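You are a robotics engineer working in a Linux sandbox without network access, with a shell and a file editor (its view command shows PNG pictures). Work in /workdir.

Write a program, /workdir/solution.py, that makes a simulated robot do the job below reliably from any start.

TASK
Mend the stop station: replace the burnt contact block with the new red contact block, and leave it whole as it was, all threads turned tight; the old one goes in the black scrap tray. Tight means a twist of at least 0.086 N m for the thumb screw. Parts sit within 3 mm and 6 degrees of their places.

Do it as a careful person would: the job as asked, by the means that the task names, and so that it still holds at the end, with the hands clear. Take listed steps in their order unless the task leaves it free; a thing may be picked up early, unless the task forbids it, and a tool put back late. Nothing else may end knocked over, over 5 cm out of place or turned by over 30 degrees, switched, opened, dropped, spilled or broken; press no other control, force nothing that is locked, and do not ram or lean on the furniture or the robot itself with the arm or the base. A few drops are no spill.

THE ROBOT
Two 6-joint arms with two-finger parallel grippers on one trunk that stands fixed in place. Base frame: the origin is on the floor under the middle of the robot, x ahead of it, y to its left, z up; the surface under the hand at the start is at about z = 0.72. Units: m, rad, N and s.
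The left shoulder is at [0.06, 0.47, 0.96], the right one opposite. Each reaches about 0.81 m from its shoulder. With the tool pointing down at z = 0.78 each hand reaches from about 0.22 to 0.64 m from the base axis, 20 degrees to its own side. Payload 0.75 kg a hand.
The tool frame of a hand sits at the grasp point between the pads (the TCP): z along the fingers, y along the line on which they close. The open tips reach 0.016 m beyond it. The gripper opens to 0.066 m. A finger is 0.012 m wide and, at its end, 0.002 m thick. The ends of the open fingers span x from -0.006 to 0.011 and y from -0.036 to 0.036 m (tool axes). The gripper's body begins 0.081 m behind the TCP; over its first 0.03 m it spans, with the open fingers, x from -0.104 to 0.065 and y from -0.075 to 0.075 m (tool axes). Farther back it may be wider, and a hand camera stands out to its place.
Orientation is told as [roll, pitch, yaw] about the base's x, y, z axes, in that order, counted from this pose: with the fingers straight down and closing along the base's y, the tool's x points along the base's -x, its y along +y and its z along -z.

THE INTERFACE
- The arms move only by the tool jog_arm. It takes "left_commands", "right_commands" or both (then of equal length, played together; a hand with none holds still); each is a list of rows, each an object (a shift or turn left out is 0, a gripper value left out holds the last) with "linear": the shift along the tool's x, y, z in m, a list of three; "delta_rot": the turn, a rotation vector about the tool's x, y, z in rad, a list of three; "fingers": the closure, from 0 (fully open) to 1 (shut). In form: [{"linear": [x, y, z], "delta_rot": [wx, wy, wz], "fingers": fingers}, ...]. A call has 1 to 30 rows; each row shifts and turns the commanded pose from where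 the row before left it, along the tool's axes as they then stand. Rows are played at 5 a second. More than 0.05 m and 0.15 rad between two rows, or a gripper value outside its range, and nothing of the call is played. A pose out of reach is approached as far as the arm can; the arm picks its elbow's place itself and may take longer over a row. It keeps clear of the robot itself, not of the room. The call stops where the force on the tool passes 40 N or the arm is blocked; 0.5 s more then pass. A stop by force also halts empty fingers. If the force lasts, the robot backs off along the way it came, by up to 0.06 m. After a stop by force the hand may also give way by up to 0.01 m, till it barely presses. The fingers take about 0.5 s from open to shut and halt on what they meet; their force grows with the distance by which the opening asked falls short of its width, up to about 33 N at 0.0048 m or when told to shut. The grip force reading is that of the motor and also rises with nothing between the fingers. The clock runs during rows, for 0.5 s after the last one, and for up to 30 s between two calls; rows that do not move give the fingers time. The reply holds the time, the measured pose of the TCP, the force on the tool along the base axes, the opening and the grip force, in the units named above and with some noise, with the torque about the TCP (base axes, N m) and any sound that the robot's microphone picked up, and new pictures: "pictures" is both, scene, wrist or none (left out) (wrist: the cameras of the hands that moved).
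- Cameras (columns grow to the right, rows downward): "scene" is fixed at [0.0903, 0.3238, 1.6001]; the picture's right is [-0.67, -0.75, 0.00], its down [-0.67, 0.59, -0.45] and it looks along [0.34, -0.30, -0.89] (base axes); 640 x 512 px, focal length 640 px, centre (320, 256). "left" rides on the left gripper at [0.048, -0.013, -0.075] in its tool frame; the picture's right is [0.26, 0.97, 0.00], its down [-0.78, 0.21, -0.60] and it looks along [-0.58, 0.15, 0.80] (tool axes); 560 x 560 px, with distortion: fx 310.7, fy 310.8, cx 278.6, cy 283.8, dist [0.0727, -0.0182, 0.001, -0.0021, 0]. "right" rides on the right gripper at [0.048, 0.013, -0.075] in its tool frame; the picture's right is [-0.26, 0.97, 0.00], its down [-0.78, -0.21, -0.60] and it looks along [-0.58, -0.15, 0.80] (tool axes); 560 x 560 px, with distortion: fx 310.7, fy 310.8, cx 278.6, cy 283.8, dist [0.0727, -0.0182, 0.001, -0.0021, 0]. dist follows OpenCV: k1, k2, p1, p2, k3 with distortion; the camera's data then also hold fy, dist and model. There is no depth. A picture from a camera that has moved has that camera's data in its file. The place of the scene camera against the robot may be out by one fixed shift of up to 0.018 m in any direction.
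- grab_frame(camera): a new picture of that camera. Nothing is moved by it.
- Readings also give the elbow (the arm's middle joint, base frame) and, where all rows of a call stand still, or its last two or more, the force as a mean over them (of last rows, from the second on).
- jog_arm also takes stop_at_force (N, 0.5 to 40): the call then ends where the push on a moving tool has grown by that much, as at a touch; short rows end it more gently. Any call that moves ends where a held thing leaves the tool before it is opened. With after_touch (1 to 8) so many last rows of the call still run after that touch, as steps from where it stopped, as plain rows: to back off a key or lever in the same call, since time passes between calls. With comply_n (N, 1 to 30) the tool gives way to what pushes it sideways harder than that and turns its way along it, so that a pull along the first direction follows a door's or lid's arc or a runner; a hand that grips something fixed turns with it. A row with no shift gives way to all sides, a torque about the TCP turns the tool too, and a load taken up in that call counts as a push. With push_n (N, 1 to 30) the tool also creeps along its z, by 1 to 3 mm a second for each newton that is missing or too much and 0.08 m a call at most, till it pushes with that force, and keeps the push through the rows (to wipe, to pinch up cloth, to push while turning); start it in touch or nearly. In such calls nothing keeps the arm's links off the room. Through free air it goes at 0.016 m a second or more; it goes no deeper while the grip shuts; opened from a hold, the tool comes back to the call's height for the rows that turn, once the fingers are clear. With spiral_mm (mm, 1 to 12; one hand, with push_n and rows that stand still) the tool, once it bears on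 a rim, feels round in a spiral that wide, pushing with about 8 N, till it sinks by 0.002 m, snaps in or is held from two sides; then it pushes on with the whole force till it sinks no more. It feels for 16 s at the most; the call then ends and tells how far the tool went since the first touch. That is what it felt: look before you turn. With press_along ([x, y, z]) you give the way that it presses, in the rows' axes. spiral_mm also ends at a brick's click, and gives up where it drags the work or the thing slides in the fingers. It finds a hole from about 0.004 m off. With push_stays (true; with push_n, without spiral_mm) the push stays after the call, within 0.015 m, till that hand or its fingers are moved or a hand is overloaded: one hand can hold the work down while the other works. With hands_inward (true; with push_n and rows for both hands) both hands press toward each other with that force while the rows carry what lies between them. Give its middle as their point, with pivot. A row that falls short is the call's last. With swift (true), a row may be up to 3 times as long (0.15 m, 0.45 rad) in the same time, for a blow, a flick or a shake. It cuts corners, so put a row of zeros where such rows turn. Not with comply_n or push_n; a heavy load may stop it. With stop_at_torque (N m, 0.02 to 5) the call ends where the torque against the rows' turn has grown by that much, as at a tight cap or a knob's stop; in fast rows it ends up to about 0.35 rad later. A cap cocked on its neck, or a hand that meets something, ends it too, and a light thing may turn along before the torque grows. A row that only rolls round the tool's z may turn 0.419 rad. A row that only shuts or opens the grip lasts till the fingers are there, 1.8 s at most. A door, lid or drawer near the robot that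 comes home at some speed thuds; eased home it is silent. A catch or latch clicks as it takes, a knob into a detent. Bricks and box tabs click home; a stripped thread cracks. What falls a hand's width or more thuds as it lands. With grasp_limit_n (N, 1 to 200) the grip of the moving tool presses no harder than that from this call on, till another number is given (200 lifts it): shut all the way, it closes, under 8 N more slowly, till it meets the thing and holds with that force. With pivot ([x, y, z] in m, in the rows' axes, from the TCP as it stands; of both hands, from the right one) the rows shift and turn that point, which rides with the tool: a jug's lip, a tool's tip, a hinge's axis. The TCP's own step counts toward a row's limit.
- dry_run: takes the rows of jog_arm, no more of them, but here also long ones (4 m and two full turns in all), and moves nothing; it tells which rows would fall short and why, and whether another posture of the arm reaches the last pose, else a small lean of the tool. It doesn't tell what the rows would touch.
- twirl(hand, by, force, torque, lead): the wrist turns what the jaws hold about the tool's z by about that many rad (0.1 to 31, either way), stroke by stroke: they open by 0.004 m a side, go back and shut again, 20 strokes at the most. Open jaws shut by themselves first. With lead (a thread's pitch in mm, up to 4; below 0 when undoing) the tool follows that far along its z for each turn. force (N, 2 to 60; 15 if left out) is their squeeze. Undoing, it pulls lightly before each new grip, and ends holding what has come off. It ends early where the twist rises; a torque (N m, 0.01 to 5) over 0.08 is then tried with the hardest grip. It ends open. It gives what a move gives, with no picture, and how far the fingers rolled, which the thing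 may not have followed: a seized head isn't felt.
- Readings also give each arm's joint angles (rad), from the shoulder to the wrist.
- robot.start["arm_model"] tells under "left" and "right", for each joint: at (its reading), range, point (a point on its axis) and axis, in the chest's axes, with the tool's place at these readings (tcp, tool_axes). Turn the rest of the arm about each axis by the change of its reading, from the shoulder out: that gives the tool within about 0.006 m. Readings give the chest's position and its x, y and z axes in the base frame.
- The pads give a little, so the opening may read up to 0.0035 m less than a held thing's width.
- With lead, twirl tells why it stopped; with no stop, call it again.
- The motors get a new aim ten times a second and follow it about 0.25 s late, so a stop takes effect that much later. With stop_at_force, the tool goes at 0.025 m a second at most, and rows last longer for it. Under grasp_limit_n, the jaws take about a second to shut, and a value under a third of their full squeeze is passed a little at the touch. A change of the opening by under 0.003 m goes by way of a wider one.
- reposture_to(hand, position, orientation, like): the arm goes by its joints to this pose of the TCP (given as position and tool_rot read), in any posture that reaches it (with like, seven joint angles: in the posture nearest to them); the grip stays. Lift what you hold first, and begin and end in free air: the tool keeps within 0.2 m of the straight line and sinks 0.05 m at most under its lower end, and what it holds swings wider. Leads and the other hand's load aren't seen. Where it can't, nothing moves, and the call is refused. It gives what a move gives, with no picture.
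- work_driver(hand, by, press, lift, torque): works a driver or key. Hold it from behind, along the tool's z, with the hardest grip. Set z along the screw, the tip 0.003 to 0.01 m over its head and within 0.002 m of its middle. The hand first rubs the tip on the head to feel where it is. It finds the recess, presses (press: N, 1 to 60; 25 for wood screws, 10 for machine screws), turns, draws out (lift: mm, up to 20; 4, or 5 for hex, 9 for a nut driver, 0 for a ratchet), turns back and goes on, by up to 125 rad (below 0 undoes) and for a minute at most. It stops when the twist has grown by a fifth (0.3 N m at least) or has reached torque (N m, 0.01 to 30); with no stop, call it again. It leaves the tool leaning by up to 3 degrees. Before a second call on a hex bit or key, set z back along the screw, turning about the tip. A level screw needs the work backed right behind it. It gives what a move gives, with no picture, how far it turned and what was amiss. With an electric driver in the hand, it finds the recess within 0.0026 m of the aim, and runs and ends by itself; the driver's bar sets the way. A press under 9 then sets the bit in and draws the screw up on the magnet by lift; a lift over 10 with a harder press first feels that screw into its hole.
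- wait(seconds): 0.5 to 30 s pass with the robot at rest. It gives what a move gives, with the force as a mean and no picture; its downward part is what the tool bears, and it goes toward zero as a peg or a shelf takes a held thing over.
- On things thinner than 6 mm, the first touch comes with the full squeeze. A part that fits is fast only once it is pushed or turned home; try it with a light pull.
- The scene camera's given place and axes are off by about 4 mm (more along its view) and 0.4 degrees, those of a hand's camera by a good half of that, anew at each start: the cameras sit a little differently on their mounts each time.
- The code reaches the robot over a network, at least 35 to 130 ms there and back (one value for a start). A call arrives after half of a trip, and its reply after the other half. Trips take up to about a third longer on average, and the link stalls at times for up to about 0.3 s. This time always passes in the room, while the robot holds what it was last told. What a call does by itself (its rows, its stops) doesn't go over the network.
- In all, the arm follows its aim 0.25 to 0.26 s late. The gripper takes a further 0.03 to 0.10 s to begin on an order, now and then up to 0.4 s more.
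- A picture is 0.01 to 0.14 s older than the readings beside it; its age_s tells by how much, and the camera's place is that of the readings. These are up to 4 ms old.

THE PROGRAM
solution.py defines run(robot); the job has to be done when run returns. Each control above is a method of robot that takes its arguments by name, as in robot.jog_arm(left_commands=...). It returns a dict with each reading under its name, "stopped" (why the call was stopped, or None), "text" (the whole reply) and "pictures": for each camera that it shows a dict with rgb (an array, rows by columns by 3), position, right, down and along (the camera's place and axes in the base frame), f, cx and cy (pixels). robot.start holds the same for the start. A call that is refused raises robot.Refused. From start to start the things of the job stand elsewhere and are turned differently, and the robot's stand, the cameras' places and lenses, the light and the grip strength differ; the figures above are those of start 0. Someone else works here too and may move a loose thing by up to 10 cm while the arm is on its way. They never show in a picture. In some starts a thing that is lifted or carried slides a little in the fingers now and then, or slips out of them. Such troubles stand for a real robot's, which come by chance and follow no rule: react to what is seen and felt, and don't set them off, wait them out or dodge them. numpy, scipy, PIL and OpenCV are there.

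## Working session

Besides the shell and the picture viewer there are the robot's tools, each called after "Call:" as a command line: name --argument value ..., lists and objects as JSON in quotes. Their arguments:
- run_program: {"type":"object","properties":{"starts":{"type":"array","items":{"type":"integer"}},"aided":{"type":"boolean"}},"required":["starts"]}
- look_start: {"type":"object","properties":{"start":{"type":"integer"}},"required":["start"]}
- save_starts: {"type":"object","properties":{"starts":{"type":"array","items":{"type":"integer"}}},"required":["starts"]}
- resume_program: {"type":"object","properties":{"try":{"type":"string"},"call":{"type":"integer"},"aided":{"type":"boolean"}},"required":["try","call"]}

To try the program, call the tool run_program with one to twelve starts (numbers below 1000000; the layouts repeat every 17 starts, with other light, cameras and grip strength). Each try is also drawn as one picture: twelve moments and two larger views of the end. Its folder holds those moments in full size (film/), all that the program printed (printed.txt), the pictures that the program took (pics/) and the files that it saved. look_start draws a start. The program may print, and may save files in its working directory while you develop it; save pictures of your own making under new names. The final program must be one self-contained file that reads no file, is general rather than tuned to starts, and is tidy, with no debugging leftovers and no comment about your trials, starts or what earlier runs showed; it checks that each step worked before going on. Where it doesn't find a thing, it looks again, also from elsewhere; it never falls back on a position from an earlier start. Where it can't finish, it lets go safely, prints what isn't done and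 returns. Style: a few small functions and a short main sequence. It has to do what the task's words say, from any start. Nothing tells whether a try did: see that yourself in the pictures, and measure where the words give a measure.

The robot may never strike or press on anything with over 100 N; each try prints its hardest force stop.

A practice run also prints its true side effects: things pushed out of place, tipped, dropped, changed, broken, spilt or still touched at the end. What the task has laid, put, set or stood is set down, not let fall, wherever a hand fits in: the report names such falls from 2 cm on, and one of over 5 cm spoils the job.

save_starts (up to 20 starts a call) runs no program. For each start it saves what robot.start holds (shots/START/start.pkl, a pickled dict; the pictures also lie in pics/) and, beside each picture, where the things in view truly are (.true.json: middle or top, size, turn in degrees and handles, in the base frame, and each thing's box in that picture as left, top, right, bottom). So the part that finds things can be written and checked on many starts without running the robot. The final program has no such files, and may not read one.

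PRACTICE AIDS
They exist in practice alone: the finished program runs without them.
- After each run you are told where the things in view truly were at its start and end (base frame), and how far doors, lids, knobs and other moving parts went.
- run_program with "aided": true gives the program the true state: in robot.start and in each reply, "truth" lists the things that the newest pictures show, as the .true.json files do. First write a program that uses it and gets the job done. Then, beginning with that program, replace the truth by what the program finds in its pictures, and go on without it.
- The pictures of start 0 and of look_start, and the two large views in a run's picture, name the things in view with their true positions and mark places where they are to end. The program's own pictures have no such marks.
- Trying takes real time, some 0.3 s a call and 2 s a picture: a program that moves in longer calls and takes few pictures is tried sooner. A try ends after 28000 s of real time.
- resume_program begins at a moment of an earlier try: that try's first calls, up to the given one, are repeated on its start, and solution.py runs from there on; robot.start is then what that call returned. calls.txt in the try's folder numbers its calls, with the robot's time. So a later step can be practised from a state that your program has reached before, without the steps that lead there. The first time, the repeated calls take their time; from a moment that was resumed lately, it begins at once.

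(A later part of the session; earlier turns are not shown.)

```bash
cd /workdir; cat dev/f_job.py; cat dev/dbg.py
```

```text
# ---------------------------------------------------------------- the job

STANDS = [(0, (0.3, 0.5)), (0, (0.3, 0.3)), (0, (0.42, 0.25)), (0, (0.32, 0.05)), (1, (0.34, 0.0))]


class Job:
    """The hands, the things, and the steps; each step can be begun again after a trouble."""

    def __init__(self, robot):
        self.hands = self.left, self.right = Hand(robot, 'left'), Hand(robot, 'right')
        self.left.other, self.right.other = self.right, self.left
        blocks = dict(spread=SMALL, height=29, width=0.013, opening=0.023, leans=(0, 10, 20, 25, 30))
        self.lid = Thing('lid', LID, LARGE, period=2 * np.pi, height=75, yaws=(0,), width=0.03, opening=0.045)
        self.plate = Thing('plate', PLATE, LARGE, height=56, yaws=(np.pi / 2,), width=0.055, squeeze=18)
        self.new, self.burnt = Thing('new block', block('red'), **blocks), Thing('burnt block', BURNT, **blocks)
        self.base, self.tray = Thing('base', BOSSES + PLATE, LARGE, period=2 * np.pi), Thing('tray', TRAY, SMALL)
        self.station, self.on_table = self.lid, [self.lid]
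        self.home = self.free = self.seat = self.sound = None

    def refresh(self, thing):
        """Looks for a thing, unless its place is known."""
        if not thing.sure:
            find(self.hands, thing, [other for other in self.on_table if other is not thing])

    def find_things(self):
        for thing in (self.new, self.tray):
            self.refresh(thing)
            self.on_table += [thing] * (thing not in self.on_table)

    def calibrate(self):
        calibrate(self.hands, self.lid)
        self.home, self.lid.sure = self.lid.place, True

    def survey(self):
        self.refresh(self.lid)
        self.free = survey([(self.hands[k], point, EYES[0]) for k, point in STANDS], self.lid)

    def free_places(self, thing, yaws, margin):
        """The places for a thing, and the room at each, with a margin round the other things of the job."""
        others = [other for other in self.on_table if other is not thing]
        return free_places(self.free & np.all([other.beside(FIELD, margin) for other in others], 0), thing, yaws)

    def overreach(self, places):
        """By how much the station, at these places (x, y, yaw), lies beyond what the hands reach."""
        def at(x, y):
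            spun = (x + 1j * y) * MM * np.exp(1j * places[:, 2])
            return places[:, :2] + np.c_[spun.real, spun.imag]

        screws = [np.minimum(*(hand.distance(at(*screw)) for hand in self.hands)) - 0.592 for screw in SCREWS]
        return np.max(screws + [self.right.distance(at(50, 0)) - 0.705, self.left.distance(at(0, 0)) - 0.585], 0)

    def slide_station(self, place):
        """Slides the shut station over the table by the collar of its middle button."""
        hand, lid = self.left, self.lid
        grasp(hand, lid, grip_on(hand, lid, lid), lid)
        hold = inv(hand.pose) @ lid.place
        hand.move(raised(lid.place, 3 * MM) @ inv(hold), 0.002)
        hand.settle(raised(place, 3 * MM) @ inv(hold), 2 * MM, 0.006)
        hand.move(place @ inv(hold), 0.002)
        hand.load, hand.hold = lid, hold
        release(hand, 0)
        look(hand, lid)

    def draw_station_near(self):
        self.refresh(self.lid)
        now = np.r_[self.lid.place[:2, 3], yaw_of(self.lid.place)]
        if self.overreach(now[None])[0] > 0:
            self.survey()
            places, room = self.free_places(self.lid, now[2] + np.arange(-24, 25, 6) * DEG, 0.012)
            beyond = self.overreach(places)
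            cost = np.linalg.norm((places - now) * [1, 1, 0.1], axis=1)
            cost += 2 * np.maximum(0.012 - room, 0) + 3 * np.maximum(beyond + 0.012, 0)
            self.slide_station(cheapest(places, cost, (room > 4 * MM) & (beyond < -3 * MM), 'station'))

    def slide_station_back(self):
        self.refresh(self.lid)
        moved = difference(self.lid.place, self.home)
        if np.linalg.norm(moved[:2]) > 0.02 or abs(moved[5]) > 10 * DEG:
            self.slide_station(self.home)

    def screw_hand(self, screw):
        self.refresh(self.lid)
        left, right = (hand.distance(self.lid.at(*screw, 0)) for hand in self.hands)
        return self.left if left < max(0.57, right) else self.right

    def undo(self, screw):
        hand, lid = self.screw_hand(screw), self.lid
        rise = np.clip(screw_rise(hand, lid, screw) - 1, 0, TRAVEL)
        reach_screw(hand, lid, screw, -1)
        for k in range(8):
            angle = stroke(hand, lid, screw, rise, -1, 18 if k else FULL)
            rise = min(rise + PITCH * angle / (2 * np.pi), TRAVEL)
        if screw_rise(hand, lid, screw) < 0.6 * TRAVEL:
            raise Trouble('the screw has not come up')

    def tighten(self, screw):
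        hand, lid = self.screw_hand(screw), self.lid
        rise = np.clip(screw_rise(hand, lid, screw), 0, TRAVEL)
        reach_screw(hand, lid, screw, 1)
        for k in range(12):
            angle = stroke(hand, lid, screw, rise, 1, 30, stop_at_torque=TIGHT)
            rise = max(rise - PITCH * angle / (2 * np.pi), 0)
            if (angle < STROKE - 0.2 or k >= 6) and any(pull_tight(hand, lid, screw, rise) >= TIGHT for _ in range(2)):
                break
        else:
            raise Trouble('the screw does not get tight')
        if screw_rise(hand, lid, screw) > 0.4 * TRAVEL:
            raise Trouble('the screw has not gone down')

    def take(self, thing):
        """Gets the lid or the plate into the left hand."""
        if self.left.load is not thing:
            self.refresh(thing)
            grasp(self.left, thing, grip_on(self.left, thing, self.station), thing)
            if thing is self.station:
                self.base.place, self.base.sure, self.station = thing.level, True, self.base
                self.on_table.append(self.base)
            lift(self.left, thing)

    def storing_place(self, thing):
        """A free place near the left arm, and out of the right arm's way, for the lid or the plate."""
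        now = np.r_[self.station.place[:2, 3], yaw_of(self.station.place)]
        places, room = self.free_places(thing, now[2] + np.arange(-45, 91, 15) * DEG, 0.022)
        cost = np.linalg.norm((places - now) * [1, 1, 0.08], axis=1) + 12 * np.maximum(0.02 - room, 0)
        handy = (abs(self.left.distance(places) - 0.38) < 0.14) & (self.right.distance(places) > 0.86)
        return cheapest(places, cost, handy & (room > 4 * MM), thing.name)

    def meeting_place(self, thing):
        """A free place for a block that one hand reaches upright, and the other by leaning along the block."""
        places, room = self.free_places(thing, [hand.bearing((0.35, 0)) + np.pi / 2 for hand in self.hands], 8 * MM)
        by_left = places[:, 2] == places[0, 2]
        left, right = (hand.distance(places) for hand in self.hands)
        leaning, straight = np.where(by_left, [left, right], [right, left])
        cost = 8 * np.maximum(0.028 - room, 0) + np.maximum(left, 0.56) + 0.5 * np.maximum(right, 0.56)
        handy = (leaning < 0.645) & (straight < 0.575) & (places[:, 0] > TRUNK_FRONT + 0.095)
        return cheapest(places, cost, handy & (room > 8 * MM), thing.name)

    def put_down(self, hand):
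        thing = hand.load
        place = self.storing_place(thing) if thing in (self.lid, self.plate) else self.meeting_place(thing)
        try:
            set_down(hand, landing(hand, place, self.station, thing.leans))
        except Trouble:
            self.free &= np.linalg.norm(FIELD - place[:3, 3], axis=2) > 0.01
            raise
        self.on_table += [thing] * (thing not in self.on_table)
        look(hand, thing)

    def lay_aside(self, thing):
        if thing.place is None:
            thing.place, thing.sure = self.base.level, True
        self.take(thing)
        self.put_down(self.left)

    def find_burnt_seat(self):
        """Tells the two red seats apart: only the sound block has a white plunger."""
        hand, base = self.left, self.base
        base.shape = open_base(hidden=RED_SEATS)
        self.refresh(base)
        local = upright([-0.04, 0, 0.1], np.pi / 2)
        hand.hover(base.place @ local)
        hand.fingers(OPEN)
        view = approach(hand, base, local, (10,))
        plungers = [apply(base.place, box(2, 2, 34, 34, x)) for x in RED_SEATS]
        white = view.sample(view.layer('white'), np.array(plungers))[0].mean(1)
        if white.min() > 0.6 * white.max():
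            raise Trouble('the burnt block cannot be told from the sound one')
        burnt, sound = np.array(RED_SEATS)[white.argsort()]
        self.seat, self.sound = pose(p=np.array([burnt, 0, SEAT_FLOOR]) * MM), sound
        base.shape = open_base([sound], [burnt])

    def pull_burnt(self):
        hand, base, burnt = self.left, self.base, self.burnt
        if burnt.place is not None:
            return
        self.refresh(base)
        hold_down(self.right, base, self.seat)
        seated = Thing(burnt.name, BURNT, SMALL, height=29, width=burnt.width, opening=burnt.opening)
        seated.place = base.place @ self.seat
        grasp(hand, seated, grip_on(hand, seated, base), base)
        start = hand.pose
        for _ in range(4):
            if hand.pose[2, 3] < start[2, 3] + 9 * MM:
                hand.move(raised(start, 0.013), 0.002)
        if 'pop' not in hand.heard + self.right.heard:
            hand.move(start, 0.002)
            raise Trouble('the burnt block does not come out')
        burnt.place, burnt.sure, base.shape = hand.pose @ inv(start) @ seated.place, True, open_base([self.sound])
        self.right.state = 'busy'
        lift(hand, burnt)

    def fetch(self, hand, thing):
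        """Gets a block into a hand; if it can't reach the block, the other hand stands it where both can."""
        other = hand.other
        if thing not in (hand.load, other.load):
            self.refresh(thing)
            if grip_on(hand, thing, self.station) is None:
                grasp(other, thing, grip_on(other, thing, self.station), thing)
                lift(other, thing)
        if other.load is thing:
            self.put_down(other)
        if hand.load is not thing:
            grasp(hand, thing, grip_on(hand, thing, self.station), thing)
            lift(hand, thing)

    def in_tray(self, hand):
        return on_table(*self.tray.place[:2, 3], hand.bearing(self.tray.place[:3, 3]) + np.pi / 2)

    def scrap_burnt(self):
        burnt, tray = self.burnt, self.tray
        self.refresh(tray)
        hand = self.left if self.left.distance(tray.place[:3, 3]) < 0.69 else self.right
        self.fetch(hand, burnt)
        carry(hand, landing(hand, self.in_tray(hand), self.station, burnt.leans))
        look(hand, tray, 0.03)
        set_down(hand, landing(hand, self.in_tray(hand), self.station, burnt.leans), 4 * MM)
        if rust_in(hand.view(), tray) < 120:
            burnt.sure = False
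            raise Trouble('the burnt block does not show in the tray')
        self.on_table = [thing for thing in self.on_table if thing is not burnt]

    def fit_new(self):
        hand, base, new = self.left, self.base, self.new
        self.refresh(base)
        self.fetch(hand, new)
        seat = inv(base.place) @ landing(hand, base.place @ self.seat, base)
        carry(hand, base.place @ seat)
        approach(hand, base, seat, (45, 19, 11))
        push_home(hand, base, seat, SEAT_RIM - SEAT_FLOOR, 10)
        base.shape = open_base(RED_SEATS)
        self.on_table.remove(new)

    def fit_plate(self):
        hand, base = self.left, self.base
        self.refresh(base)
        self.take(self.plate)
        carry(hand, base.place)
        approach(hand, base, np.eye(4), (50, 13))
        push_home(hand, base, np.eye(4), 7.5, 4)
        check_seated(hand, self.plate, base)
        base.shape, base.place = BOSSES + PLATE, self.plate.place
        self.on_table.remove(self.plate)

    def fit_lid(self):
        hand, base = self.left, self.base
        self.refresh(base)
        self.take(self.lid)
        far, near = (pose(p=[0, y, 0]) for y in (0.088, -0.1))
        aside = far if hand.distance((base.place @ far)[:3, 3]) < 0.58 else near
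        carry(hand, base.place @ aside)
        approach(hand, base, aside, (52,))
        carry(hand, base.place)
        push_home(hand, base, np.eye(4), 11.5, 5)
        check_seated(hand, self.lid, base)
        self.station = self.lid
        self.on_table.remove(base)

    def back_off(self):
        """After a trouble: lets go of what is not being carried, and rises clear."""
        for hand in self.hands:
            if hand.state != 'parked':
                hand.jog([STILL] * 5)
                if hand.load and abs(hand.gap - hand.load.width) > 4 * MM:
                    hand.load.sure = False
                    release(hand, -hand.load.points[:, 2].min())
                if not hand.load and hand.gap > 2 * MM:
                    hand.fingers(min(hand.gap + 0.01, OPEN))
                hand.rise(hand.pose[2, 3] + 0.02, 0.005)
                hand.rise(carry_height(hand) if hand.load else CLEAR)

    def insist(self, step, *args):
        """Does a step, trying again after a trouble. False if it can't be done."""
        for attempt in range(5):
            try:
                if attempt:
                    self.back_off()
                step(*args)
                return True
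            except (Trouble, self.left.robot.Refused) as trouble:
                print('Trouble:', trouble)
        return False

    def leave(self):
        """Sets down what the hands still hold, and takes them clear."""
        self.back_off()
        for hand in self.hands:
            if hand.load:
                self.put_down(hand)
            hand.park()


def cheapest(places, cost, allowed, name):
    if not allowed.any():
        raise Trouble(f'there is no free place for the {name}')
    return on_table(*places[allowed][cost[allowed].argmin()])


def run(robot):
    job = Job(robot)
    steps = [('find the station', job.calibrate),
             ('find the new block and the tray', job.find_things),
             ('draw the station into reach', job.draw_station_near),
             *(('undo a screw', job.undo, screw) for screw in SCREWS),
             ('find room on the table', job.survey),
             ('take the lid off', job.lay_aside, job.lid),
             ('take the plate off', job.lay_aside, job.plate),
             ('find the burnt block', job.find_burnt_seat),
             ('pull the burnt block', job.pull_burnt),
             ('put the burnt block in the tray', job.scrap_burnt),
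             ('fit the new block', job.fit_new),
             ('put the plate back', job.fit_plate),
             ('put the lid back', job.fit_lid),
             *(('tighten a screw', job.tighten, screw) for screw in SCREWS),
             ('slide the station back', job.slide_station_back)]
    while steps and job.insist(*steps[0][1:]):
        steps.pop(0)
    job.insist(job.leave)
    print('Not done: ' + '; '.join(step[0] for step in steps) if steps else 'Done.')


import pickle, time, copy, traceback
np.set_printoptions(precision=3, suppress=True, linewidth=220)
LOG=[]; FITS=[]; STATES=[]; NOW={'t':0,'step':'','truth':{}}; OUT=open('log.txt','w'); T0=time.time()
def say(*a): print('%6.1f'%NOW['t'],*a,file=OUT,flush=True)
def mmdeg(d): return np.round(np.array(d)*[1e3,1e3,1e3,57.3,57.3,57.3],1)
_note=Hand.note
def _n(self,reply):
    r=_note(self,reply); NOW['t']=reply['t']; self.reply=reply
    if reply.get('heard') or reply.get('stopped'): say('    !',self.side,reply.get('heard') or '',(reply.get('stopped') or '')[:110])
    return r
Hand.note=_n
_view=Hand.view
def _v(self):
    v=_view(self); r=self.reply; pic=dict(r['pictures'][self.side]); pic['rgb']=cv2.imencode('.jpg',pic['rgb'],[1,95])[1].tobytes(); v.k=len(LOG)
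    LOG.append(dict(side=self.side,pic=pic,camera=v.camera.copy(),covers=v.covers,mount=self.mount.copy(),gap=self.gap,t=r['t'],truth=r.get('truth'),tag=NOW['step'],joints=self.joints,offsets=self.offsets))
    NOW['truth']={t['name']:t for t in sorted(r.get('truth') or [],key=lambda t:-np.linalg.norm(np.array(t.get('centre') or t.get('top'))[:2]-self.pose[:2,3]))}
    return v
Hand.view=_v
TRUE={'lid':'stop station lid','new block':'red contact block','burnt block':'burnt contact block','tray':'black scrap tray','base':'stop station base'}
def tr(name):
    t=NOW['truth'].get(TRUE.get(name)) or next((t for n,t in NOW['truth'].items() if name in n),None)
    s=NOW['truth'].get('thumb screw') if name=='lid' and t else None
    return '' if not t else 'true %s %s tilt %s'%(t.get('centre'),t.get('yaw'),t.get('tilt'))+(' screw %.0f'%((s['yaw']-t['yaw']+180)%360-180) if s else '')
_refit=refit
def refit(view,shape,place,spread):
    s,p=_refit(view,shape,place,spread); NOW['fit']=(s,mmdeg(difference(p,place))); FITS.append((getattr(view,'k',-1),shape,place,p,s,spread,len(view.covers))); return s,p
_look=look
def look(hand,thing,*a):
    NOW['fit']=(-1,0); old=thing.place
    try: return _look(hand,thing,*a)
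    finally: say('  look',len(LOG)-1,hand.side[0],thing.name,'%.2f'%NOW['fit'][0],mmdeg(difference(thing.place,old)),'at',np.round(thing.place[:3,3],3),'%.0f'%np.degrees(yaw_of(thing.place)),tr(thing.name))
_check=check_load
def check_load(hand,view):
    NOW['fit']=(-1,0); load=hand.load; old=hand.hold
    try: return _check(hand,view)
    finally: say('  held',len(LOG)-1,hand.side[0],load.name,'%.2f'%NOW['fit'][0],mmdeg(difference(hand.hold,old)) if hand.hold is not old else 'kept','gap %.1f'%(hand.gap*1e3),tr(load.name))
_spot=spot
def spot(view,thing,*a):
    ok=_spot(view,thing,*a); say('  spot',getattr(view,'k','scene'),thing.name,ok,'' if not ok else (np.round(thing.place[:3,3],3),round(np.degrees(yaw_of(thing.place)))),tr(thing.name)); return ok
def traced(f,fmt):
    def g(*a,**k):
        r=f(*a,**k); say('  '+f.__name__,fmt(r,*a)); return r
    return g
fit_joints=traced(fit_joints,lambda r,hands,*a:'%.1f %s %s'%(r,np.round(np.degrees(hands[0].offsets),1),np.round(np.degrees(hands[1].offsets),1)))
true_mount=traced(true_mount,lambda r,v,m,g:'%.2f %s'%(r[0],np.round((r[1]-m)[:3,3]*1e3,1)))
screw_rise=traced(screw_rise,lambda r,*a:'%s view %d'%(r,len(LOG)-1))
stroke=traced(stroke,lambda r,h,*a:'%.2f'%r)
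cheapest=traced(cheapest,lambda r,p,c,a,n:'%s %s %.0f cost %.3f of %d'%(n,np.round(r[:2,3],3),np.degrees(yaw_of(r)),c[a].min(),a.sum()))
grasp=traced(grasp,lambda r,h,t,g,*a:'%s %s gap %.1f off %s lean %.0f'%(h.side,t.name,h.gap*1e3,mmdeg(difference(inv(t.place)@h.pose,g)),np.degrees(np.arccos(-g[2,2]))))
rust_in=traced(rust_in,lambda r,*a:'%s view %d'%(r,len(LOG)-1))
_jog=Hand.jog
def _j(self,rows,**k):
    r=_jog(self,rows,**k)
    if 'stop_at_torque' in k: say('    twist',r[self.side+'_wrist_torque'],'gap %.1f grip %.0f'%(self.gap*1e3,r[self.side+'_gripper_force']))
    return r
Hand.jog=_j
pull_tight=traced(pull_tight,lambda r,*a:'%.3f'%r)
leaning_in=traced(leaning_in,lambda r,h,b,*a:'%s'%np.round(h.joints_for(b.place@r),2))
_press=Hand.press
def _p(self,f,**k):
    a=self.pose; _press(self,f,**k); say('  press',self.side,f,mmdeg(difference(self.pose,a)),self.reply[self.side+'_ft_force'],'z %.1f'%(((self.pose@self.hold)[2,3]-TABLE)*1e3))
Hand.press=_p
_move=Hand.move
def _m(self,target,step=.03):
    _move(self,target,step)
    if step<.0025: say('    move',mmdeg(difference(self.pose,target)),self.reply[self.side+'_ft_force'])
Hand.move=_m
_init=Trouble.__init__
def _t(self,*a): _init(self,*a); say('TROUBLE',*a)
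Trouble.__init__=_t
_insist=Job.insist
RESUME=None
def snapshot(job):
    d={k:v for k,v in vars(job).items() if k not in('hands','left','right')}
    things={k:dict(vars(v)) for k,v in d.items() if isinstance(v,Thing) and k!='station'}
    name=lambda t: next((k for k in things if d[k] is t),None)
    return copy.deepcopy(dict(things=things,station=name(job.station),on_table=[name(t) for t in job.on_table],rest={k:v for k,v in d.items() if not isinstance(v,Thing) and k!='on_table'},
        hands=[dict(offsets=h.offsets,mount=h.mount,hold=h.hold,state=h.state,lead=h.lead,load=name(h.load)) for h in job.hands]))
def restore(job,s,reply):
    for k,v in s['things'].items(): vars(getattr(job,k)).update(v)
    vars(job).update(s['rest']); job.station=getattr(job,s['station']); job.on_table=[getattr(job,k) for k in s['on_table']]
    for h,v in zip(job.hands,s['hands']): vars(h).update(v); h.load=v['load'] and getattr(job,v['load']); h.note(reply)
def _i(self,step,*args):
    k=NOW['k']=NOW.get('k',-1)+1
    if RESUME:
        if k<RESUME[1]: return True
        if k==RESUME[1]: restore(self,dict(pickle.load(open(f'/workdir/runs/{RESUME[0]}/log.pkl','rb'))['states'])[k],NOW['resumed'])
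    NOW['step']=step.__name__; say('STEP',k,step.__name__,[getattr(a,'name',a) for a in args],'real %.0f cpu %.0f'%(time.time()-T0,time.process_time())); STATES.append((k,snapshot(self)))
    return _insist(self,step,*args)
Job.insist=_i
_run=run
def run(robot):
    if RESUME: NOW['resumed']=robot.start; robot.start=pickle.load(open(f'/workdir/runs/{RESUME[0]}/log.pkl','rb'))['start']
    try: _run(robot)
    except Exception: say(traceback.format_exc()); print(traceback.format_exc()[-600:])
    finally: say('END real %.0f cpu %.0f'%(time.time()-T0,time.process_time())); pickle.dump(dict(views=LOG,fits=FITS,states=STATES,start=robot.start),open('log.pkl','wb'))
```

```bash
cd /workdir; for s in 220 129; do echo == $s; awk '/STEP 15/,/STEP 16/' runs/030_start$s/log.txt | cut -c1-190 | head -90; done
```

```text
== 220
1123.3 STEP 15 fit_lid [] real 1040 cpu 47
1134.2   look 101 l lid 0.89 [-0.3 -0.2  0.   0.   0.  -0.1] at [0.394 0.327 0.697] -145 true [0.385, 0.332, 0.742] -144.0 tilt 0 screw -8
1137.6   look 102 l lid 0.92 [ 0.1 -0.   0.1 -0.   0.   0. ] at [0.394 0.327 0.697] -145 true [0.385, 0.332, 0.742] -144.0 tilt 0 screw -8
1144.0   look 103 l lid 0.91 [-0.2  0.3 -0.3  0.1  0.1  0. ] at [0.394 0.327 0.697] -145 true [0.385, 0.332, 0.742] -144.0 tilt 0 screw -8
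1145.4   grasp left lid gap 29.4 off [-0.1  0.   0.   0.1  0.2  0.2] lean 0
1150.3   held 104 l lid 0.85 [-0.   0.3 -0.1 -0.1  0.1  0.1] gap 29.4 true [0.38, 0.333, 0.815] -144.0 tilt 1 screw -8
1158.0   held 105 l lid 0.85 kept gap 29.4 true [0.29, 0.051, 0.815] -99.0 tilt 1 screw 2
1158.0   look 105 l base 0.97 [-0.9 -2.6  0.2  0.1  0.1  0.1] at [0.396 0.025 0.721] -100 true [0.391, 0.042, 0.741] -99.0 tilt 0
1174.4     move [-0.  -0.7  2.2 -0.3 -0.3 -0.1] [3.3, -5.6, -4.4]
1176.2     move [-0.6  0.5  3.9 -0.1 -0.1  0.1] [-4.6, 7.0, -1.7]
1176.2 TROUBLE the lid jams on its way in
1186.0   held 106 l lid 0.85 kept gap 29.4 true [0.29, 0.049, 0.818] -99.0 tilt 1 screw 2
1186.0   look 106 l base 0.96 [ 0.2 -0.1 -0.2  0.   0.1  0.1] at [0.396 0.025 0.72 ] -99 true [0.391, 0.042, 0.741] -99.0 tilt 0
1201.2     move [ 0.5 -0.9  1.2 -0.3 -0.  -0.1] [0.9, 0.0, -7.7]
1205.0     move [ 0.2  1.1  0.7 -0.  -0.2 -0.1] [-5.9, 8.3, -4.1]
1206.5     move [ 1.1  0.1  3.8 -0.1 -0.3  0.1] [-10.2, 14.4, -2.9]
1206.5 TROUBLE the lid jams on its way in
1217.8   held 107 l lid 0.86 kept gap 29.4 true [0.29, 0.048, 0.819] -99.0 tilt 1 screw 2
1217.8   look 107 l base 0.97 [ 0.3 -0.1  0.1  0.  -0.1 -0.1] at [0.396 0.025 0.721] -100 true [0.391, 0.042, 0.741] -99.0 tilt 0
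1232.2     move [-0.6  1.1 -2.6  0.   0.  -0. ] [12.5, -17.8, -6.7]
1235.1     move [-0.5  0.1  0.8 -0.1  0.1  0.1] [-8.1, 10.9, -3.7]
1236.8     move [ 1.3 -2.   4.9 -0.5 -0.3  0. ] [-11.1, 14.5, -1.9]
1236.8 TROUBLE the lid jams on its way in
1248.8   held 108 l lid 0.86 kept gap 29.4 true [0.291, 0.048, 0.817] -99.0 tilt 1 screw 1
1248.8   look 108 l base 0.96 [-0.3  0.2 -0.2 -0.   0.1  0.1] at [0.396 0.025 0.72 ] -99 true [0.391, 0.042, 0.741] -99.0 tilt 0
1262.9     move [ 0.4 -0.2  1.3 -0.3 -0.2 -0.3] [14.5, -18.9, -8.5]
1266.5     move [ 0.2 -0.6  4.7 -0.4 -0.2  0.3] [-7.8, 11.0, -3.2]
1266.5 TROUBLE the lid jams on its way in
1279.7   held 109 l lid 0.85 [ 0.  -0.2 -0.   0.1 -0.2 -0.2] gap 29.4 true [0.292, 0.047, 0.816] -99.0 tilt 0 screw 4
1279.7   look 109 l base 0.96 [ 0.4 -0.3  0.  -0.  -0.   0.2] at [0.396 0.025 0.72 ] -99 true [0.391, 0.042, 0.741] -99.0 tilt 0
1297.3     move [-1.1 -1.1  2.3 -0.1 -0.1 -0.3] [-3.8, 6.4, -4.8]
1299.4     move [-0.3 -3.   5.4 -0.6 -0.2 -0.3] [-6.8, 9.4, -3.2]
1299.4 TROUBLE the lid jams on its way in
1299.4 STEP 16 leave [] real 1251 cpu 52
== 129
1156.8 STEP 15 fit_lid [] real 1108 cpu 47
1166.5   look 103 l lid 0.91 [-0.4 -0.   0.  -0.   0.1 -0.1] at [0.365 0.335 0.697] -10 true [0.362, 0.338, 0.742] -10.0 tilt 0 screw -4
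1169.0   look 104 l lid 0.91 [ 0.3 -0.1 -0.2 -0.  -0.1  0.1] at [0.365 0.335 0.697] -10 true [0.362, 0.338, 0.742] -10.0 tilt 0 screw -4
1176.7   look 105 l lid 0.85 [ 0.2  0.3  0.   0.1  0.  -0.1] at [0.366 0.335 0.697] -10 true [0.362, 0.338, 0.742] -10.0 tilt 0 screw -4
1177.9   grasp left lid gap 29.4 off [ 1.4 -0.2  0.4 -0.2 -0.4  0.4] lean 0
1182.8   held 106 l lid 0.88 kept gap 29.4 true [0.359, 0.339, 0.817] -10.0 tilt 0 screw -3
1195.5   held 107 l lid 0.78 kept gap 29.4 true [0.292, -0.026, 0.815] -70.0 tilt 1 screw -8
1195.5   look 107 l base 0.97 [-0.8  0.2 -0.4  0.2  0.  -0.2] at [0.389 0.004 0.72 ] -69 true [0.383, 0.017, 0.741] -70.0 tilt 0
1214.5     move [-0.6  0.2  1.3 -0.1 -0.3 -0.2] [4.7, -7.7, -6.8]
1216.5     move [-1.8 -0.8  2.8 -0.3 -0.   0.3] [-5.2, 6.9, -5.3]
1218.9     move [ 1.  -1.2  8.4 -0.5 -0.4  0.3] [-11.6, 16.3, -2.4]
1218.9 TROUBLE the lid jams on its way in
1228.8   held 108 l lid 0.81 [-0.4 -0.3 -0.   0.1 -0.3  0. ] gap 29.4 true [0.293, -0.027, 0.819] -70.0 tilt 1 screw -8
1228.8   look 108 l base 0.97 [-0.3 -0.3 -0.1 -0.   0.  -0.1] at [0.389 0.003 0.72 ] -70 true [0.383, 0.017, 0.741] -70.0 tilt 0
1246.6     move [-0.5  0.1  0.6 -0.1  0.1  0. ] [4.9, -6.8, -8.2]
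1250.2     move [ 0.6 -1.1  4.4 -0.3 -0.3 -0. ] [-5.7, 8.5, -3.7]
1250.2 TROUBLE the lid jams on its way in
1259.9   held 109 l lid 0.78 kept gap 29.4 true [0.291, -0.024, 0.816] -70.0 tilt 1 screw -8
1259.9   look 109 l base 0.97 [ 0.1 -0.5 -0.1 -0.1  0.1  0. ] at [0.389 0.003 0.72 ] -69 true [0.383, 0.017, 0.741] -70.0 tilt 0
1277.0     move [ 0.2 -0.6  3.3 -0.2 -0.1 -0.3] [-5.5, 9.9, -5.2]
1280.4     move [ 0.4 -0.9  5.3 -0.2 -0.2 -0.2] [-10.3, 16.0, -2.8]
1280.4 TROUBLE the lid jams on its way in
1291.3   held 110 l lid 0.78 kept gap 29.4 true [0.291, -0.027, 0.817] -70.0 tilt 0 screw -8
1291.3   look 110 l base 0.98 [ 0.2  0.4  0.   0.1 -0.1  0.1] at [0.389 0.003 0.72 ] -69 true [0.383, 0.017, 0.741] -70.0 tilt 0
1309.8     move [ 2.2 -3.6  9.  -0.9 -0.6 -0.1] [-7.4, 11.9, -1.8]
1309.8 TROUBLE the lid jams on its way in
1322.8   held 111 l lid 0.78 kept gap 29.4 true [0.291, -0.027, 0.816] -70.0 tilt 0 screw -8
1322.8   look 111 l base 0.97 [-0.2 -0.2  0.1  0.   0.  -0.1] at [0.389 0.003 0.72 ] -70 true [0.383, 0.017, 0.741] -70.0 tilt 0
1338.1     move [-1.7  1.1 -1.9  0.3  0.3 -0.1] [-1.0, 2.6, -9.6]
1341.7     move [ 0.7 -1.1  1.4 -0.4 -0.3  0.3] [-4.6, 7.2, -3.7]
1344.1     move [ 0.7 -1.3  3.1 -0.2 -0.2 -0.3] [-10.9, 16.5, -2.1]
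1346.5     move [ 0.9 -1.7  2.6 -0.4 -0.3  0.1] [2.2, -2.5, -0.4]
1348.7     move [-0.5  0.7 -3.4 -0.1 -0.1  0.2] [5.4, -7.1, -1.8]
1350.1     move [-0.9  0.5 -0.9 -0.   0.   0. ] [-8.4, 12.8, -3.3]
1351.4     move [-0.9  0.4  1.   0.2  0.2 -0.1] [-10.8, 17.7, -2.2]
1353.8     move [-0.1  0.   1.5  0.   0.1 -0. ] [-0.5, 1.9, 0.6]
1355.6     move [-0.2  0.4 -1.6  0.5  0.1 -0. ] [-10.0, 15.8, 0.7]
1358.8     move [ 0.1 -0.3 -0.5  0.1 -0.2 -0.1] [5.5, -7.4, -1.9]
1361.4   press left 5 [ 0.2 -0.4  0.  -0.1 -0.   0. ] [-6.2, 8.0, 4.1] z -0.3
1366.1   look 112 l lid 0.88 [ 0.1  0.2  0.   0.1 -0.1  0.1] at [0.389 0.002 0.72 ] -69 true [0.385, 0.007, 0.764] -70.0 tilt 0 screw -8
1366.1 STEP 16 tighten [(-95, -26)] real 1369 cpu 52
```

```bash
cd /workdir; grep -c . runs/030_*/log.txt; grep -H TROUBLE runs/030_*/log.txt | cut -c1-150 | awk '{ $2=""; print}' | sort | uniq -c
```

```text
runs/030_start129/log.txt:407
runs/030_start148/log.txt:190
runs/030_start166/log.txt:371
runs/030_start184/log.txt:355
runs/030_start202/log.txt:367
runs/030_start220/log.txt:259
runs/030_start36/log.txt:182
runs/030_start55/log.txt:119
runs/030_start92/log.txt:359
      1 runs/030_start129/log.txt:1103.8  the plate jams on its way in
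      1 runs/030_start129/log.txt:1218.9  the lid jams on its way in
      1 runs/030_start129/log.txt:1250.2  the lid jams on its way in
      1 runs/030_start129/log.txt:1280.4  the lid jams on its way in
      1 runs/030_start129/log.txt:1309.8  the lid jams on its way in
      1 runs/030_start148/log.txt:  TROUBLE the left hand cannot reach [ 0.37 -0.038 0.748]
      2 runs/030_start148/log.txt:  TROUBLE the left hand cannot reach [ 0.37 -0.038 0.749]
      2 runs/030_start148/log.txt:  TROUBLE the left hand cannot reach [ 0.37 -0.039 0.748]
      1 runs/030_start220/log.txt:1176.2  the lid jams on its way in
      1 runs/030_start220/log.txt:1206.5  the lid jams on its way in
      1 runs/030_start220/log.txt:1236.8  the lid jams on its way in
      1 runs/030_start220/log.txt:1266.5  the lid jams on its way in
      1 runs/030_start220/log.txt:1299.4  the lid jams on its way in
      1 runs/030_start36/log.txt:  TROUBLE the left hand was stopped in row 19 (left hand): the held thing left the tool; the commanded pose is now the m
      3 runs/030_start36/log.txt:  TROUBLE the lid is nowhere to be seen
      1 runs/030_start36/log.txt:1063.0  the lid is nowhere to be seen
      5 runs/030_start55/log.txt:  TROUBLE the right hand cannot reach [ 0.262 -0.075 0.845]
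      1 runs/030_start92/log.txt:1500.4  the left hand cannot reach [0.27 0.075 0.845]
      1 runs/030_start92/log.txt:1503.0  the left hand cannot reach [0.27 0.075 0.818]
      1 runs/030_start92/log.txt:1505.7  the left hand cannot reach [0.27 0.074 0.818]
      1 runs/030_start92/log.txt:1508.4  the left hand cannot reach [0.27 0.074 0.818]
      1 runs/030_start92/log.txt:1511.0  the left hand cannot reach [0.27 0.074 0.818]
      1 runs/030_start92/log.txt:1513.5  the left hand cannot reach [0.27 0.074 0.818]
      1 runs/030_start92/log.txt:1516.0  the left hand cannot reach [0.27 0.074 0.818]
      1 runs/030_start92/log.txt:1518.5  the left hand cannot reach [0.27 0.074 0.818]
      1 runs/030_start92/log.txt:1521.0  the left hand cannot reach [0.27 0.074 0.818]
      1 runs/030_start92/log.txt:1523.5  the left hand cannot reach [0.27 0.074 0.818]
```

```bash
cd /workdir; ls runs/030_start220; head -c 1200 runs/030_start220/calls.txt; echo; awk '{ if ($0 ~ /11[2-7][0-9]\.[0-9]/) print }' runs/030_start220/calls.txt | head -60 | cut -c1-150; cat dev/x_tw.py; cat tmp/ed.py; cat dev/geo.py
```

```text
calls.txt
film
film.png
log.pkl
log.txt
pics
printed.txt
solution.py
1 4.0 s jog_arm
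2 4.8 s jog_arm
3 7.3 s jog_arm
4 7.4 s grab_frame
5 18.6 s jog_arm
6 23.7 s jog_arm
7 24.7 s jog_arm
8 27.2 s jog_arm
9 28.2 s jog_arm
10 32.2 s jog_arm
11 33.3 s jog_arm
12 36.2 s jog_arm
13 37.3 s jog_arm
14 40.6 s jog_arm
15 41.8 s jog_arm
16 43.0 s jog_arm
17 47.1 s jog_arm
18 53.8 s jog_arm
19 58.5 s jog_arm
20 65.2 s jog_arm
21 66.3 s jog_arm
22 67.3 s jog_arm
23 70.4 s jog_arm
24 71.4 s jog_arm
25 76.9 s jog_arm
26 78.0 s jog_arm
27 82.1 s jog_arm
28 83.1 s jog_arm
29 85.7 s jog_arm
30 86.7 s jog_arm
31 90.0 s jog_arm
32 96.7 s jog_arm
33 101.1 s jog_arm
34 101.3 s grab_frame
35 106.9 s jog_arm
36 107.9 s jog_arm
37 112.2 s jog_arm
38 112.3 s grab_frame
39 116.3 s jog_arm
40 117.4 s jog_arm
41 120.7 s jog_arm
42 124.3 s jog_arm
43 125.2 s jog_arm
44 126.3 s jog_arm
45 127.3 s jog_arm
46 128.6 s jog_arm
47 133.8 s jog_arm
48 135.4 s jog_arm
49 136.5 s jog_arm
50 137.6 s jog_arm
51 139.2 s jog_arm
52 140.2 s jog_arm
53 141.1 s jog_arm
54 141.9 s jog_arm
55 142.8 s jog_arm
56 143.7 s jog_arm
57 147.7 s jog_arm
58 151.6 s jog_arm
59 152.6 s jog_arm
60 153.6 s jog_arm
61 154.5 s jog_arm
62 155.3 s jog_arm
63 156.2 s jog_arm
64 160.6 s jog_arm
65 164.5 s jog_arm
6
611 1122.2 s jog_arm
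612 1123.3 s jog_arm
613 1124.7 s jog_arm
614 1129.3 s jog_arm
615 1130.4 s jog_arm
616 1131.4 s jog_arm
617 1132.3 s jog_arm
618 1133.2 s jog_arm
619 1134.2 s jog_arm
620 1135.7 s jog_arm
621 1136.5 s jog_arm
622 1137.6 s jog_arm
623 1139.3 s jog_arm
624 1140.4 s jog_arm
625 1141.3 s jog_arm
626 1142.1 s jog_arm
627 1143.0 s jog_arm
628 1144.0 s jog_arm
629 1145.4 s jog_arm
630 1147.5 s jog_arm
631 1149.3 s jog_arm
632 1150.3 s jog_arm
633 1155.3 s jog_arm
634 1156.1 s jog_arm
635 1157.0 s jog_arm
636 1158.0 s jog_arm
637 1161.5 s jog_arm
638 1165.4 s jog_arm
639 1166.7 s jog_arm
640 1167.7 s jog_arm
641 1169.0 s jog_arm
642 1170.1 s jog_arm
643 1170.9 s jog_arm
644 1174.4 s jog_arm
645 1176.2 s jog_arm
646 1177.9 s jog_arm

def run(robot):
    job=Job(robot); job.calibrate(); h,lid=job.left,job.lid; screw=SCREWS[0]; f=open('tw.txt','w')
    def rep(tag,r):
        ts=[t for t in r['truth'] if t['name']=='thumb screw']; p=lid.at(*screw,0)
        t=min(ts,key=lambda t:np.linalg.norm(np.array(t['centre'])[:2]-p[:2])); L=[t for t in r['truth'] if t['name']=='stop station lid'][0]
        print(tag,'j %.1f'%np.degrees(h.joints[5]),'T',r['left_wrist_torque'][2],'screw',t['yaw']-L['yaw'],'lid',L['yaw'],'grip',r['left_gripper_force'],r.get('heard') or '',(r['stopped'] or '')[:20],file=f,flush=True)
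    def go(tag,rows,**k): rep(tag,h.jog(rows+[STILL]*3,pictures='wrist',**k))
    reach_screw(h,lid,screw,1); look(h,lid); p=lid.at(*screw,HEAD_GRIP); h.settle(upright(p,h.bearing(p)),.9*MM); h.relax()
    go('free+',roll_rows(.1)); go('free+',roll_rows(.1)); go('free-',roll_rows(-.1)); go('free-',roll_rows(-.1))
    go('grip',[grip_row(0)],grasp_limit_n=30)
    for _ in range(16): go('undo',roll_rows(-.07))
    for _ in range(30): go('tight',roll_rows(.07))
    for _ in range(8): go('undo',roll_rows(-.07))
    for _ in range(4):
        go('open',[grip_row(HEAD_OPEN)]); look(h,lid); h.settle(upright(lid.at(*screw,HEAD_GRIP),h.bearing(p)+1),.9*MM); h.relax(); go('wound',[])
        go('stop',[grip_row(0)]+roll_rows(3),grasp_limit_n=30,stop_at_torque=.1)
    for _ in range(3):
        go('open',[grip_row(HEAD_OPEN)]); look(h,lid); h.settle(upright(lid.at(*screw,HEAD_GRIP),h.bearing(p)+1),.9*MM); h.relax(); go('wound',[])
        go('proof',[grip_row(0)]+roll_rows(.15)*5,grasp_limit_n=30)
    go('open',[grip_row(HEAD_OPEN)])
def sub(f,a,b,n=1):
    p='/workdir/dev/'+f+'.py'; s=open(p).read()
    assert s.count(a)>=1,(f,a)
    assert n==0 or s.count(a)==n,(f,a,s.count(a))
    open(p,'w').write(s.replace(a,b))
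def between(f,a,b,new):
    p='/workdir/dev/'+f+'.py'; s=open(p).read(); i=s.index(a); j=s.index(b,i+1) if b else len(s)
    open(p,'w').write(s[:i]+new+s[j:])
import pickle,sys,time
for f in('a_geom','b_vis','c_arm','d_find','e_hand','f_job'): exec(open(f'/workdir/dev/{f}.py').read())
np.set_printoptions(precision=4, suppress=True, linewidth=220)
def draw(v,shape,place,sc=2,im=None,col=(255,0,255)):
    if im is None: im=bgr(v,sc)
    for c,p,px,n in outline(v,shape,inv(v.camera)@place):
        for q in px: cv2.circle(im,tuple(np.round((q+.5)*sc-.5).astype(int)),1 if sc>1 else 0,col,-1)
    return im
def tile(ims,n,out):
    h=max(i.shape[0] for i in ims); w=max(i.shape[1] for i in ims); ims=[cv2.copyMakeBorder(i,0,h-i.shape[0],0,w-i.shape[1],0) for i in ims]
    while len(ims)%n: ims.append(ims[0]*0)
    cv2.imwrite(out,np.vstack([np.hstack(ims[i:i+n]) for i in range(0,len(ims),n)]))
def load(run): return pickle.load(open(f'/workdir/runs/{run}/log.pkl','rb'))
def mkview(l):
    pic=dict(l['pic'])
    if isinstance(pic['rgb'],bytes): pic['rgb']=cv2.imdecode(np.frombuffer(pic['rgb'],np.uint8),1)
    v=View(pic); v.tag,v.side,v.truth,v.t=l['tag'],l['side'],{t['name']:t for t in l['truth'] or []},l['t']; v.info=l
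    if 'camera' in l: v.camera,v.covers=l['camera'],list(l['covers'])
    elif l['side']!='scene': v.camera=l['carrier']@l['mount']; v.gap=l['gap']; v.covers=[apply(inv(l['mount']),b) for b in finger_bodies(v.gap)]
    return v
def logs(run):
    d=load(run); return [mkview(l) for l in (d['views'] if isinstance(d,dict) else d)]
def bgr(v,sc=1): return cv2.resize(v.rgb[...,::-1].astype(np.uint8),None,fx=sc,fy=sc,interpolation=cv2.INTER_AREA if sc<1 else cv2.INTER_CUBIC)
def tplace(t): c=t.get('centre') or t.get('top'); return on_table(c[0],c[1],t['yaw']*DEG)
```

```bash
cd /workdir; for d in runs/030_start{129,166,184,202,92,220} runs/027_start{18,74,110} runs/026_start{0,3,11}; do echo "== $d"; awk '/STEP 13/,/STEP 16/' $d/log.txt | grep -E "STEP|move|press|TROUBLE" | sed -e 's/^ *[0-9.]* *//' | awk '/^STEP/{printf "\n%s:", $3; next} /^move/{gsub(/[\[\],]/," "); printf " (%s %s %s)", $2,$3,$4; next} /^TROUBLE/{printf " JAM\n   "; next} /^press/{printf " press z %s", $NF}'; echo; grep "look.* base" $d/log.txt | tail -1 | cut -c60-110; done
```

```text
== runs/030_start129

fit_new: press z 0.2 (-0.4 0.2 0.6) (-0.6 1.6 -1.1) (-0.1 0.2 -0.2) (0.4 -0.3 0.3) (-0.1 0.6 -0.1) (0.4 -0.1 -0.5) (0.5 -0. -0.4) press z 4.2
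fit_plate: (0.1 -1. -1.2) (-0.2 0.2 0.2) (0.3 0.2 2.3) (1.1 -1.4 2.4) (1.4 -1. 3.4) JAM
    (0.2 -0.2 -0.4) (-0.1 -0.6 0.) (-0.2 -0.7 2.5) (-0.2 1.5 -3.1) (-0.4 1.2 0.9) (0.7 -0.2 -2.) (-0. 0. 1.2) (0.1 -0.1 0.2) press z 0.3
fit_lid: (-0.6 0.2 1.3) (-1.8 -0.8 2.8) (1. -1.2 8.4) JAM
    (-0.5 0.1 0.6) (0.6 -1.1 4.4) JAM
    (0.2 -0.6 3.3) (0.4 -0.9 5.3) JAM
    (2.2 -3.6 9.) JAM
    (-1.7 1.1 -1.9) (0.7 -1.1 1.4) (0.7 -1.3 3.1) (0.9 -1.7 2.6) (-0.5 0.7 -3.4) (-0.9 0.5 -0.9) (-0.9 0.4 1.) (-0.1 0. 1.5) (-0.2 0.4 -1.6) (0.1 -0.3 -0.5) press z -0.3
tighten:
1] at [0.389 0.003 0.72 ] -70 true [0.383, 0.017, 0
== runs/030_start166

fit_new: (0.5 -1.1 0.2) (0.3 0.1 -0.3) (0.2 0.2 0.) (0.7 -0.2 0.6) (0.3 0.2 -1.) (0.3 0.2 0.3) (0.6 0. 0.4) press z 4.6
fit_plate: (1. -0.4 1.2) (0.3 0.5 -1.2) (-0.1 0.2 -0.3) (-0.2 0.1 -1.1) (0.3 -0.1 0.1) (0.1 0.5 -0.6) (-0.6 0.8 -0.7) (-0.4 0.6 0.7) press z 0.5
fit_lid: (0.5 -0.5 0.2) (-0.1 1.3 0.8) (0.2 -0.3 2.4) (0.7 -0.5 2.7) (0.9 -0.3 0.3) (0.1 0.2 -0.6) (0.5 0.2 0.) (0.7 -0.3 1.4) (0.8 -0.3 0.6) (0.6 -0.3 1.1) press z 0.0
tighten:
] at [0.378 0.123 0.719] -92 true [0.376, 0.137, 0.
== runs/030_start184

fit_new: (-0. -0.1 0.) (-0.1 0.3 0.6) (1.2 -1.3 0.1) (0.2 -0.3 -0.5) (-0. 0.9 -0.1) (0.3 -0. -0.9) (0.4 0.1 -1.) press z 3.8
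fit_plate: (-0.6 -0.5 -0.3) (0.5 -0.6 0.9) (0.4 -0.1 0.1) (-0. 0.2 -0.5) (0.3 -0.5 -0.7) (-0. -0.3 -0.3) (-0.2 -0. 0.8) (0.1 -0.1 0.4) press z 0.3
fit_lid: (-1. 1.9 -2.3) (0.1 0.2 -1.) (1.2 -1.3 -0.8) (0.4 0.2 -0.1) (1. -0.9 1.1) (-0.1 -0.6 -0.5) (-0.1 -0.6 0.8) (0.3 -1.1 -1.) (0.2 -0.7 -0.1) (0.3 -0.7 1.4) press z 0.4
tighten:
] at [0.367 0.07  0.718] -91 true [0.355, 0.077, 0.
== runs/030_start202

fit_new: (1. -1.8 2.3) (0.5 0.3 -0.3) (1.3 -0.1 0.3) (0.5 -1.3 1.1) (-0.4 -0.9 0.7) (-0.1 0.3 -0.7) (0.1 -0.5 -0.3) press z 4.1
fit_plate: (-0.7 -0.3 1.7) (2. 0.2 3.2) (0.7 -0.7 0.3) (0.6 -0.3 1.3) (-0.3 0.6 -1.1) (-0.3 0.3 -1.) (0.1 -0.3 0.1) (0. 0. 0.2) press z 0.1
fit_lid: (0.1 0.9 -1.5) (1.5 -0.9 -0.1) (1. -0.4 -0.4) (-0.1 0.1 1.2) (-0.1 0.4 -0.6) (0.2 0.2 -1.2) (0.3 -0.1 0.1) (-0.6 0.6 -1.1) (-0.5 0.6 -0.1) (0.3 -0.4 1.3) press z -0.0
tighten:
] at [0.371 0.135 0.718] -111 true [0.376, 0.142, 0
== runs/030_start92

fit_new: (1.4 -1.2 0.3) (-0.5 -0.4 0.) (-0. -0.3 -1.1) (0.2 0.6 -0.9) (-0.2 0.4 -0.5) (-0.5 0.2 -0.7) (-0.1 -0.2 -0.2) press z 3.6
fit_plate: (0.6 -0.8 -0.2) (1. -0.8 0.6) (-0.1 0.4 -0.4) (0.4 -0.1 -0.3) (0.3 -0.2 0.3) (0.5 -0.4 -0.1) (-0. 0.1 -1.1) (0.4 -0.3 0.3) press z -0.5
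fit_lid: (0.7 -1.8 -1.) (0.3 -0.1 -0.7) (-0.8 -0.3 -0.8) (-0.3 0.3 -0.8) (-0.1 -0. -0.3) (0.7 -0.5 -0.7) (0.2 -0.4 -0.4) (0.2 -0.5 -0.2) (0.4 -0.4 -1.) (0.1 -0.7 0.2) press z -0.8
tighten:
] at [0.31  0.156 0.719] -89 true [0.304, 0.167, 0.
== runs/030_start220

fit_new: press z -0.2 (-0.3 0.3 0.6) (-0.5 0.7 -1.) (0.1 -0.6 0.4) (0.9 -0.1 0.5) (0.1 0.3 -0.6) (0.2 -0. 0.8) (1.2 -0.2 0.3) press z 3.8
fit_plate: (-0.3 0.3 0.8) (0.1 -0.9 -0.1) (-0.2 -0.9 1.3) (0.8 -0.7 1.2) (0.9 -0.7 2.5) (-0.2 0.3 -2.8) (-0.2 0.4 -1.) (-0.1 -0.2 0.6) press z 0.4
fit_lid: (-0. -0.7 2.2) (-0.6 0.5 3.9) JAM
    (0.5 -0.9 1.2) (0.2 1.1 0.7) (1.1 0.1 3.8) JAM
    (-0.6 1.1 -2.6) (-0.5 0.1 0.8) (1.3 -2. 4.9) JAM
    (0.4 -0.2 1.3) (0.2 -0.6 4.7) JAM
    (-1.1 -1.1 2.3) (-0.3 -3. 5.4) JAM
   
leave:
2] at [0.396 0.025 0.72 ] -99 true [0.391, 0.042, 0
== runs/027_start18

fit_new: (1.8 -0.9 0.6) (1.1 0.2 -0.2) (-0.6 0.6 -1.1) (-0.2 0.3 0.2) (-0.3 0.1 -0.3) (0. 0.4 -1.2) (0.2 0.1 0.2) press z 3.7
fit_plate: (0.7 -1.4 0.7) (-0.3 -0.5 2.) (0.8 -1.7 3.3) JAM
    (0.3 0.5 -0.7) (0.4 0.4 0.8) (0.8 -0.1 0.8) (-0.2 0.3 0.1) (0.3 -0. 0.5) (-0.2 0.7 -1.) (0.1 -0. 0.1) (0.5 -0.1 0.3) press z -0.0
fit_lid: (0.3 -1.8 1.8) (0.7 -1.4 1.5) (0.4 -0.7 0.9) (0.6 0.1 -0.6) (0.1 -0. -0.5) (0.1 0.8 -0.8) (0.7 0.3 -0.1) (0.7 -0.1 0.9) (-0.1 0.5 -0.7) (-0. 0.6 0.6) press z -0.3
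tighten:
3] at [0.344 0.069 0.719] -73 true [0.346, 0.075, 0
== runs/027_start74

fit_new: (0.4 -0.5 0.6) (0.5 -0.7 1.1) (-0.7 0.2 -0.7) (-0.8 0.1 0.6) (0.3 -0.1 -1.9) (0. -0.2 -1.1) (0.3 -0.5 0.2) press z 3.8
fit_plate: (-0.9 0.9 -2.1) (0.8 -0.6 0.) (-0. 0.7 -1.6) (0.1 0.7 -0.4) (0.3 0.3 -1.2) (-0.2 0.4 -0.9) (-0. 0.2 -1.1) (0.5 -0.6 0.3) press z 0.2
fit_lid: (0.7 1. -0.6) (-0. 1.7 1.1) (1.8 -1.1 4.4) JAM
    (-0.4 0.1 -0.1) (-0.9 0.2 -0.4) (0.9 -0.8 0.3) (-0.2 -0.2 0.5) (0.4 -0.2 0.4) (0.2 -0.9 0.9) (0.5 -0.8 1.) (-0.1 -0.4 -2.) (0.6 -1.3 1.4) (0.8 -0.7 0.5) press z -0.3
tighten:
2] at [0.415 0.176 0.719] -146 true [0.429, 0.18, 0
== runs/027_start110

fit_new: press z 1.0 (-0.4 -0.2 1.4) (1. -1.2 2.9) (-0.3 -0.2 0.3) (-0.9 0.4 0.4) (-0. 0.3 0.1) (-0. 0.1 -1.3) (0.5 0.2 0.2) press z 3.8
fit_plate: (0.5 -0.3 0.2) (0.4 -0. 0.2) (0.3 0.2 -0.8) (0.3 0.2 -0.5) (0.6 -0. -1.2) (0.5 -0. -0.2) (0.1 0.4 -1.1) (0.1 0.4 0.5) press z 0.2
fit_lid: (1.1 -0.2 0.) (-0.6 -0. 1.2) (0.1 -0.8 2.8) (1. -1. 2.1) (-0.4 0.6 -1.2) (0.2 -0.2 -0.2) (0.6 -0.6 0.7) (0.4 0. -0.5) (0. 0.2 -0.4) (0.5 0.2 0.1) press z 0.2
tighten:
2] at [0.443 0.114 0.72 ] -114 true [0.448, 0.124, 
== runs/026_start0

fit_new: (-1. 0.4 -1.1) (0.1 -0.5 -0.4) (1.3 -0.9 0.3) (-0. -0. -0.) (-0.1 0.8 -0.9) (0.3 0. 0.4) (0.7 -0.1 0.6) press z 3.8
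fit_plate: (0.9 -1.2 0.9) (0.1 -0.3 -0.4) (0.3 -0.1 0.) (0.2 0.3 -0.4) (-0. 0.5 -0.8) (0.2 0.2 0.4) (0.6 0.1 -0.2) (0.7 0. 0.9) press z 0.6
fit_lid: (0.6 0.4 0.) (0.6 0.4 1.1) (0.7 -1.5 0.4) (-0.1 -0.4 0.1) (0.3 -0.4 -0.4) (0.1 0.1 0.4) (0.2 -0.1 -0.3) (-0.2 0.5 -1.7) (-0. -0.3 -0.3) (0.3 -0.5 0.7) press z -0.1
tighten:
] at [0.359 0.177 0.719] -110 true [0.36, 0.183, 0.
== runs/026_start3

fit_new: (2.7 -0.3 0.6) (1.2 0.9 -0.3) (-0.3 -0.8 -0.5) (0.5 0.1 -1.8) (-0. 0.5 -0.4) (-0.2 0.7 -0.8) (0.3 0.1 0.5) press z 3.7
fit_plate: (0.6 0. 0.8) (0.3 -0.3 1.1) (0.3 -0.2 2.3) (0.5 -0.4 1.6) (0.9 -0.1 2.2) (0.4 -0.3 -2.7) (0.3 -0.3 -1.1) (0.5 -0. -0.2) press z -0.2
fit_lid: (-1. 1.6 -1.1) (1.3 -1.1 0.8) (0.5 -0.8 2.5) (0.2 -0.4 2.) (0.2 -0.4 0.7) (1.2 0. 0.3) (1.1 0. 1.5) (0.4 0.5 -1.1) (0.2 0.2 0.) (0.6 0.2 1.) press z -0.3
tighten:
 ] at [0.42  0.149 0.719] -71 true [0.422, 0.157, 0
== runs/026_start11

fit_new: press z -0.1 (-0.7 -0.8 0.6) (-0.3 0.4 -1.1) (0.4 -0.5 0.5) (0.1 -0.2 -1.1) (-0. -0.1 -0.1) (-0.2 0. -0.1) (0.3 -0.2 -0.4) press z 3.6
fit_plate: (1.5 -0.8 2.) (-0. 0.5 1.7) (-1.1 0.7 0.7) (0.1 -0.5 -0.1) (0.2 -0.5 1.2) (0.3 0. -2.) (0.3 -0.4 -0.4) (0.1 -0.5 0.9) press z -0.1
fit_lid: JAM
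    JAM
    (-0.3 0.8 -0.4) (-0.3 0.5 0.9) (-0.9 0.7 0.2) (0.8 -0.7 0.4) (0.8 -0.2 -0.9) (0.5 0. 0.2) (0.9 -0.1 1.) (0.7 -0.2 0.6) (0.4 -0. 1.) (0.6 -0.1 1.6) press z 0.0
tighten:
7] at [0.372 0.076 0.718] -102 true [0.378, 0.084, 
```

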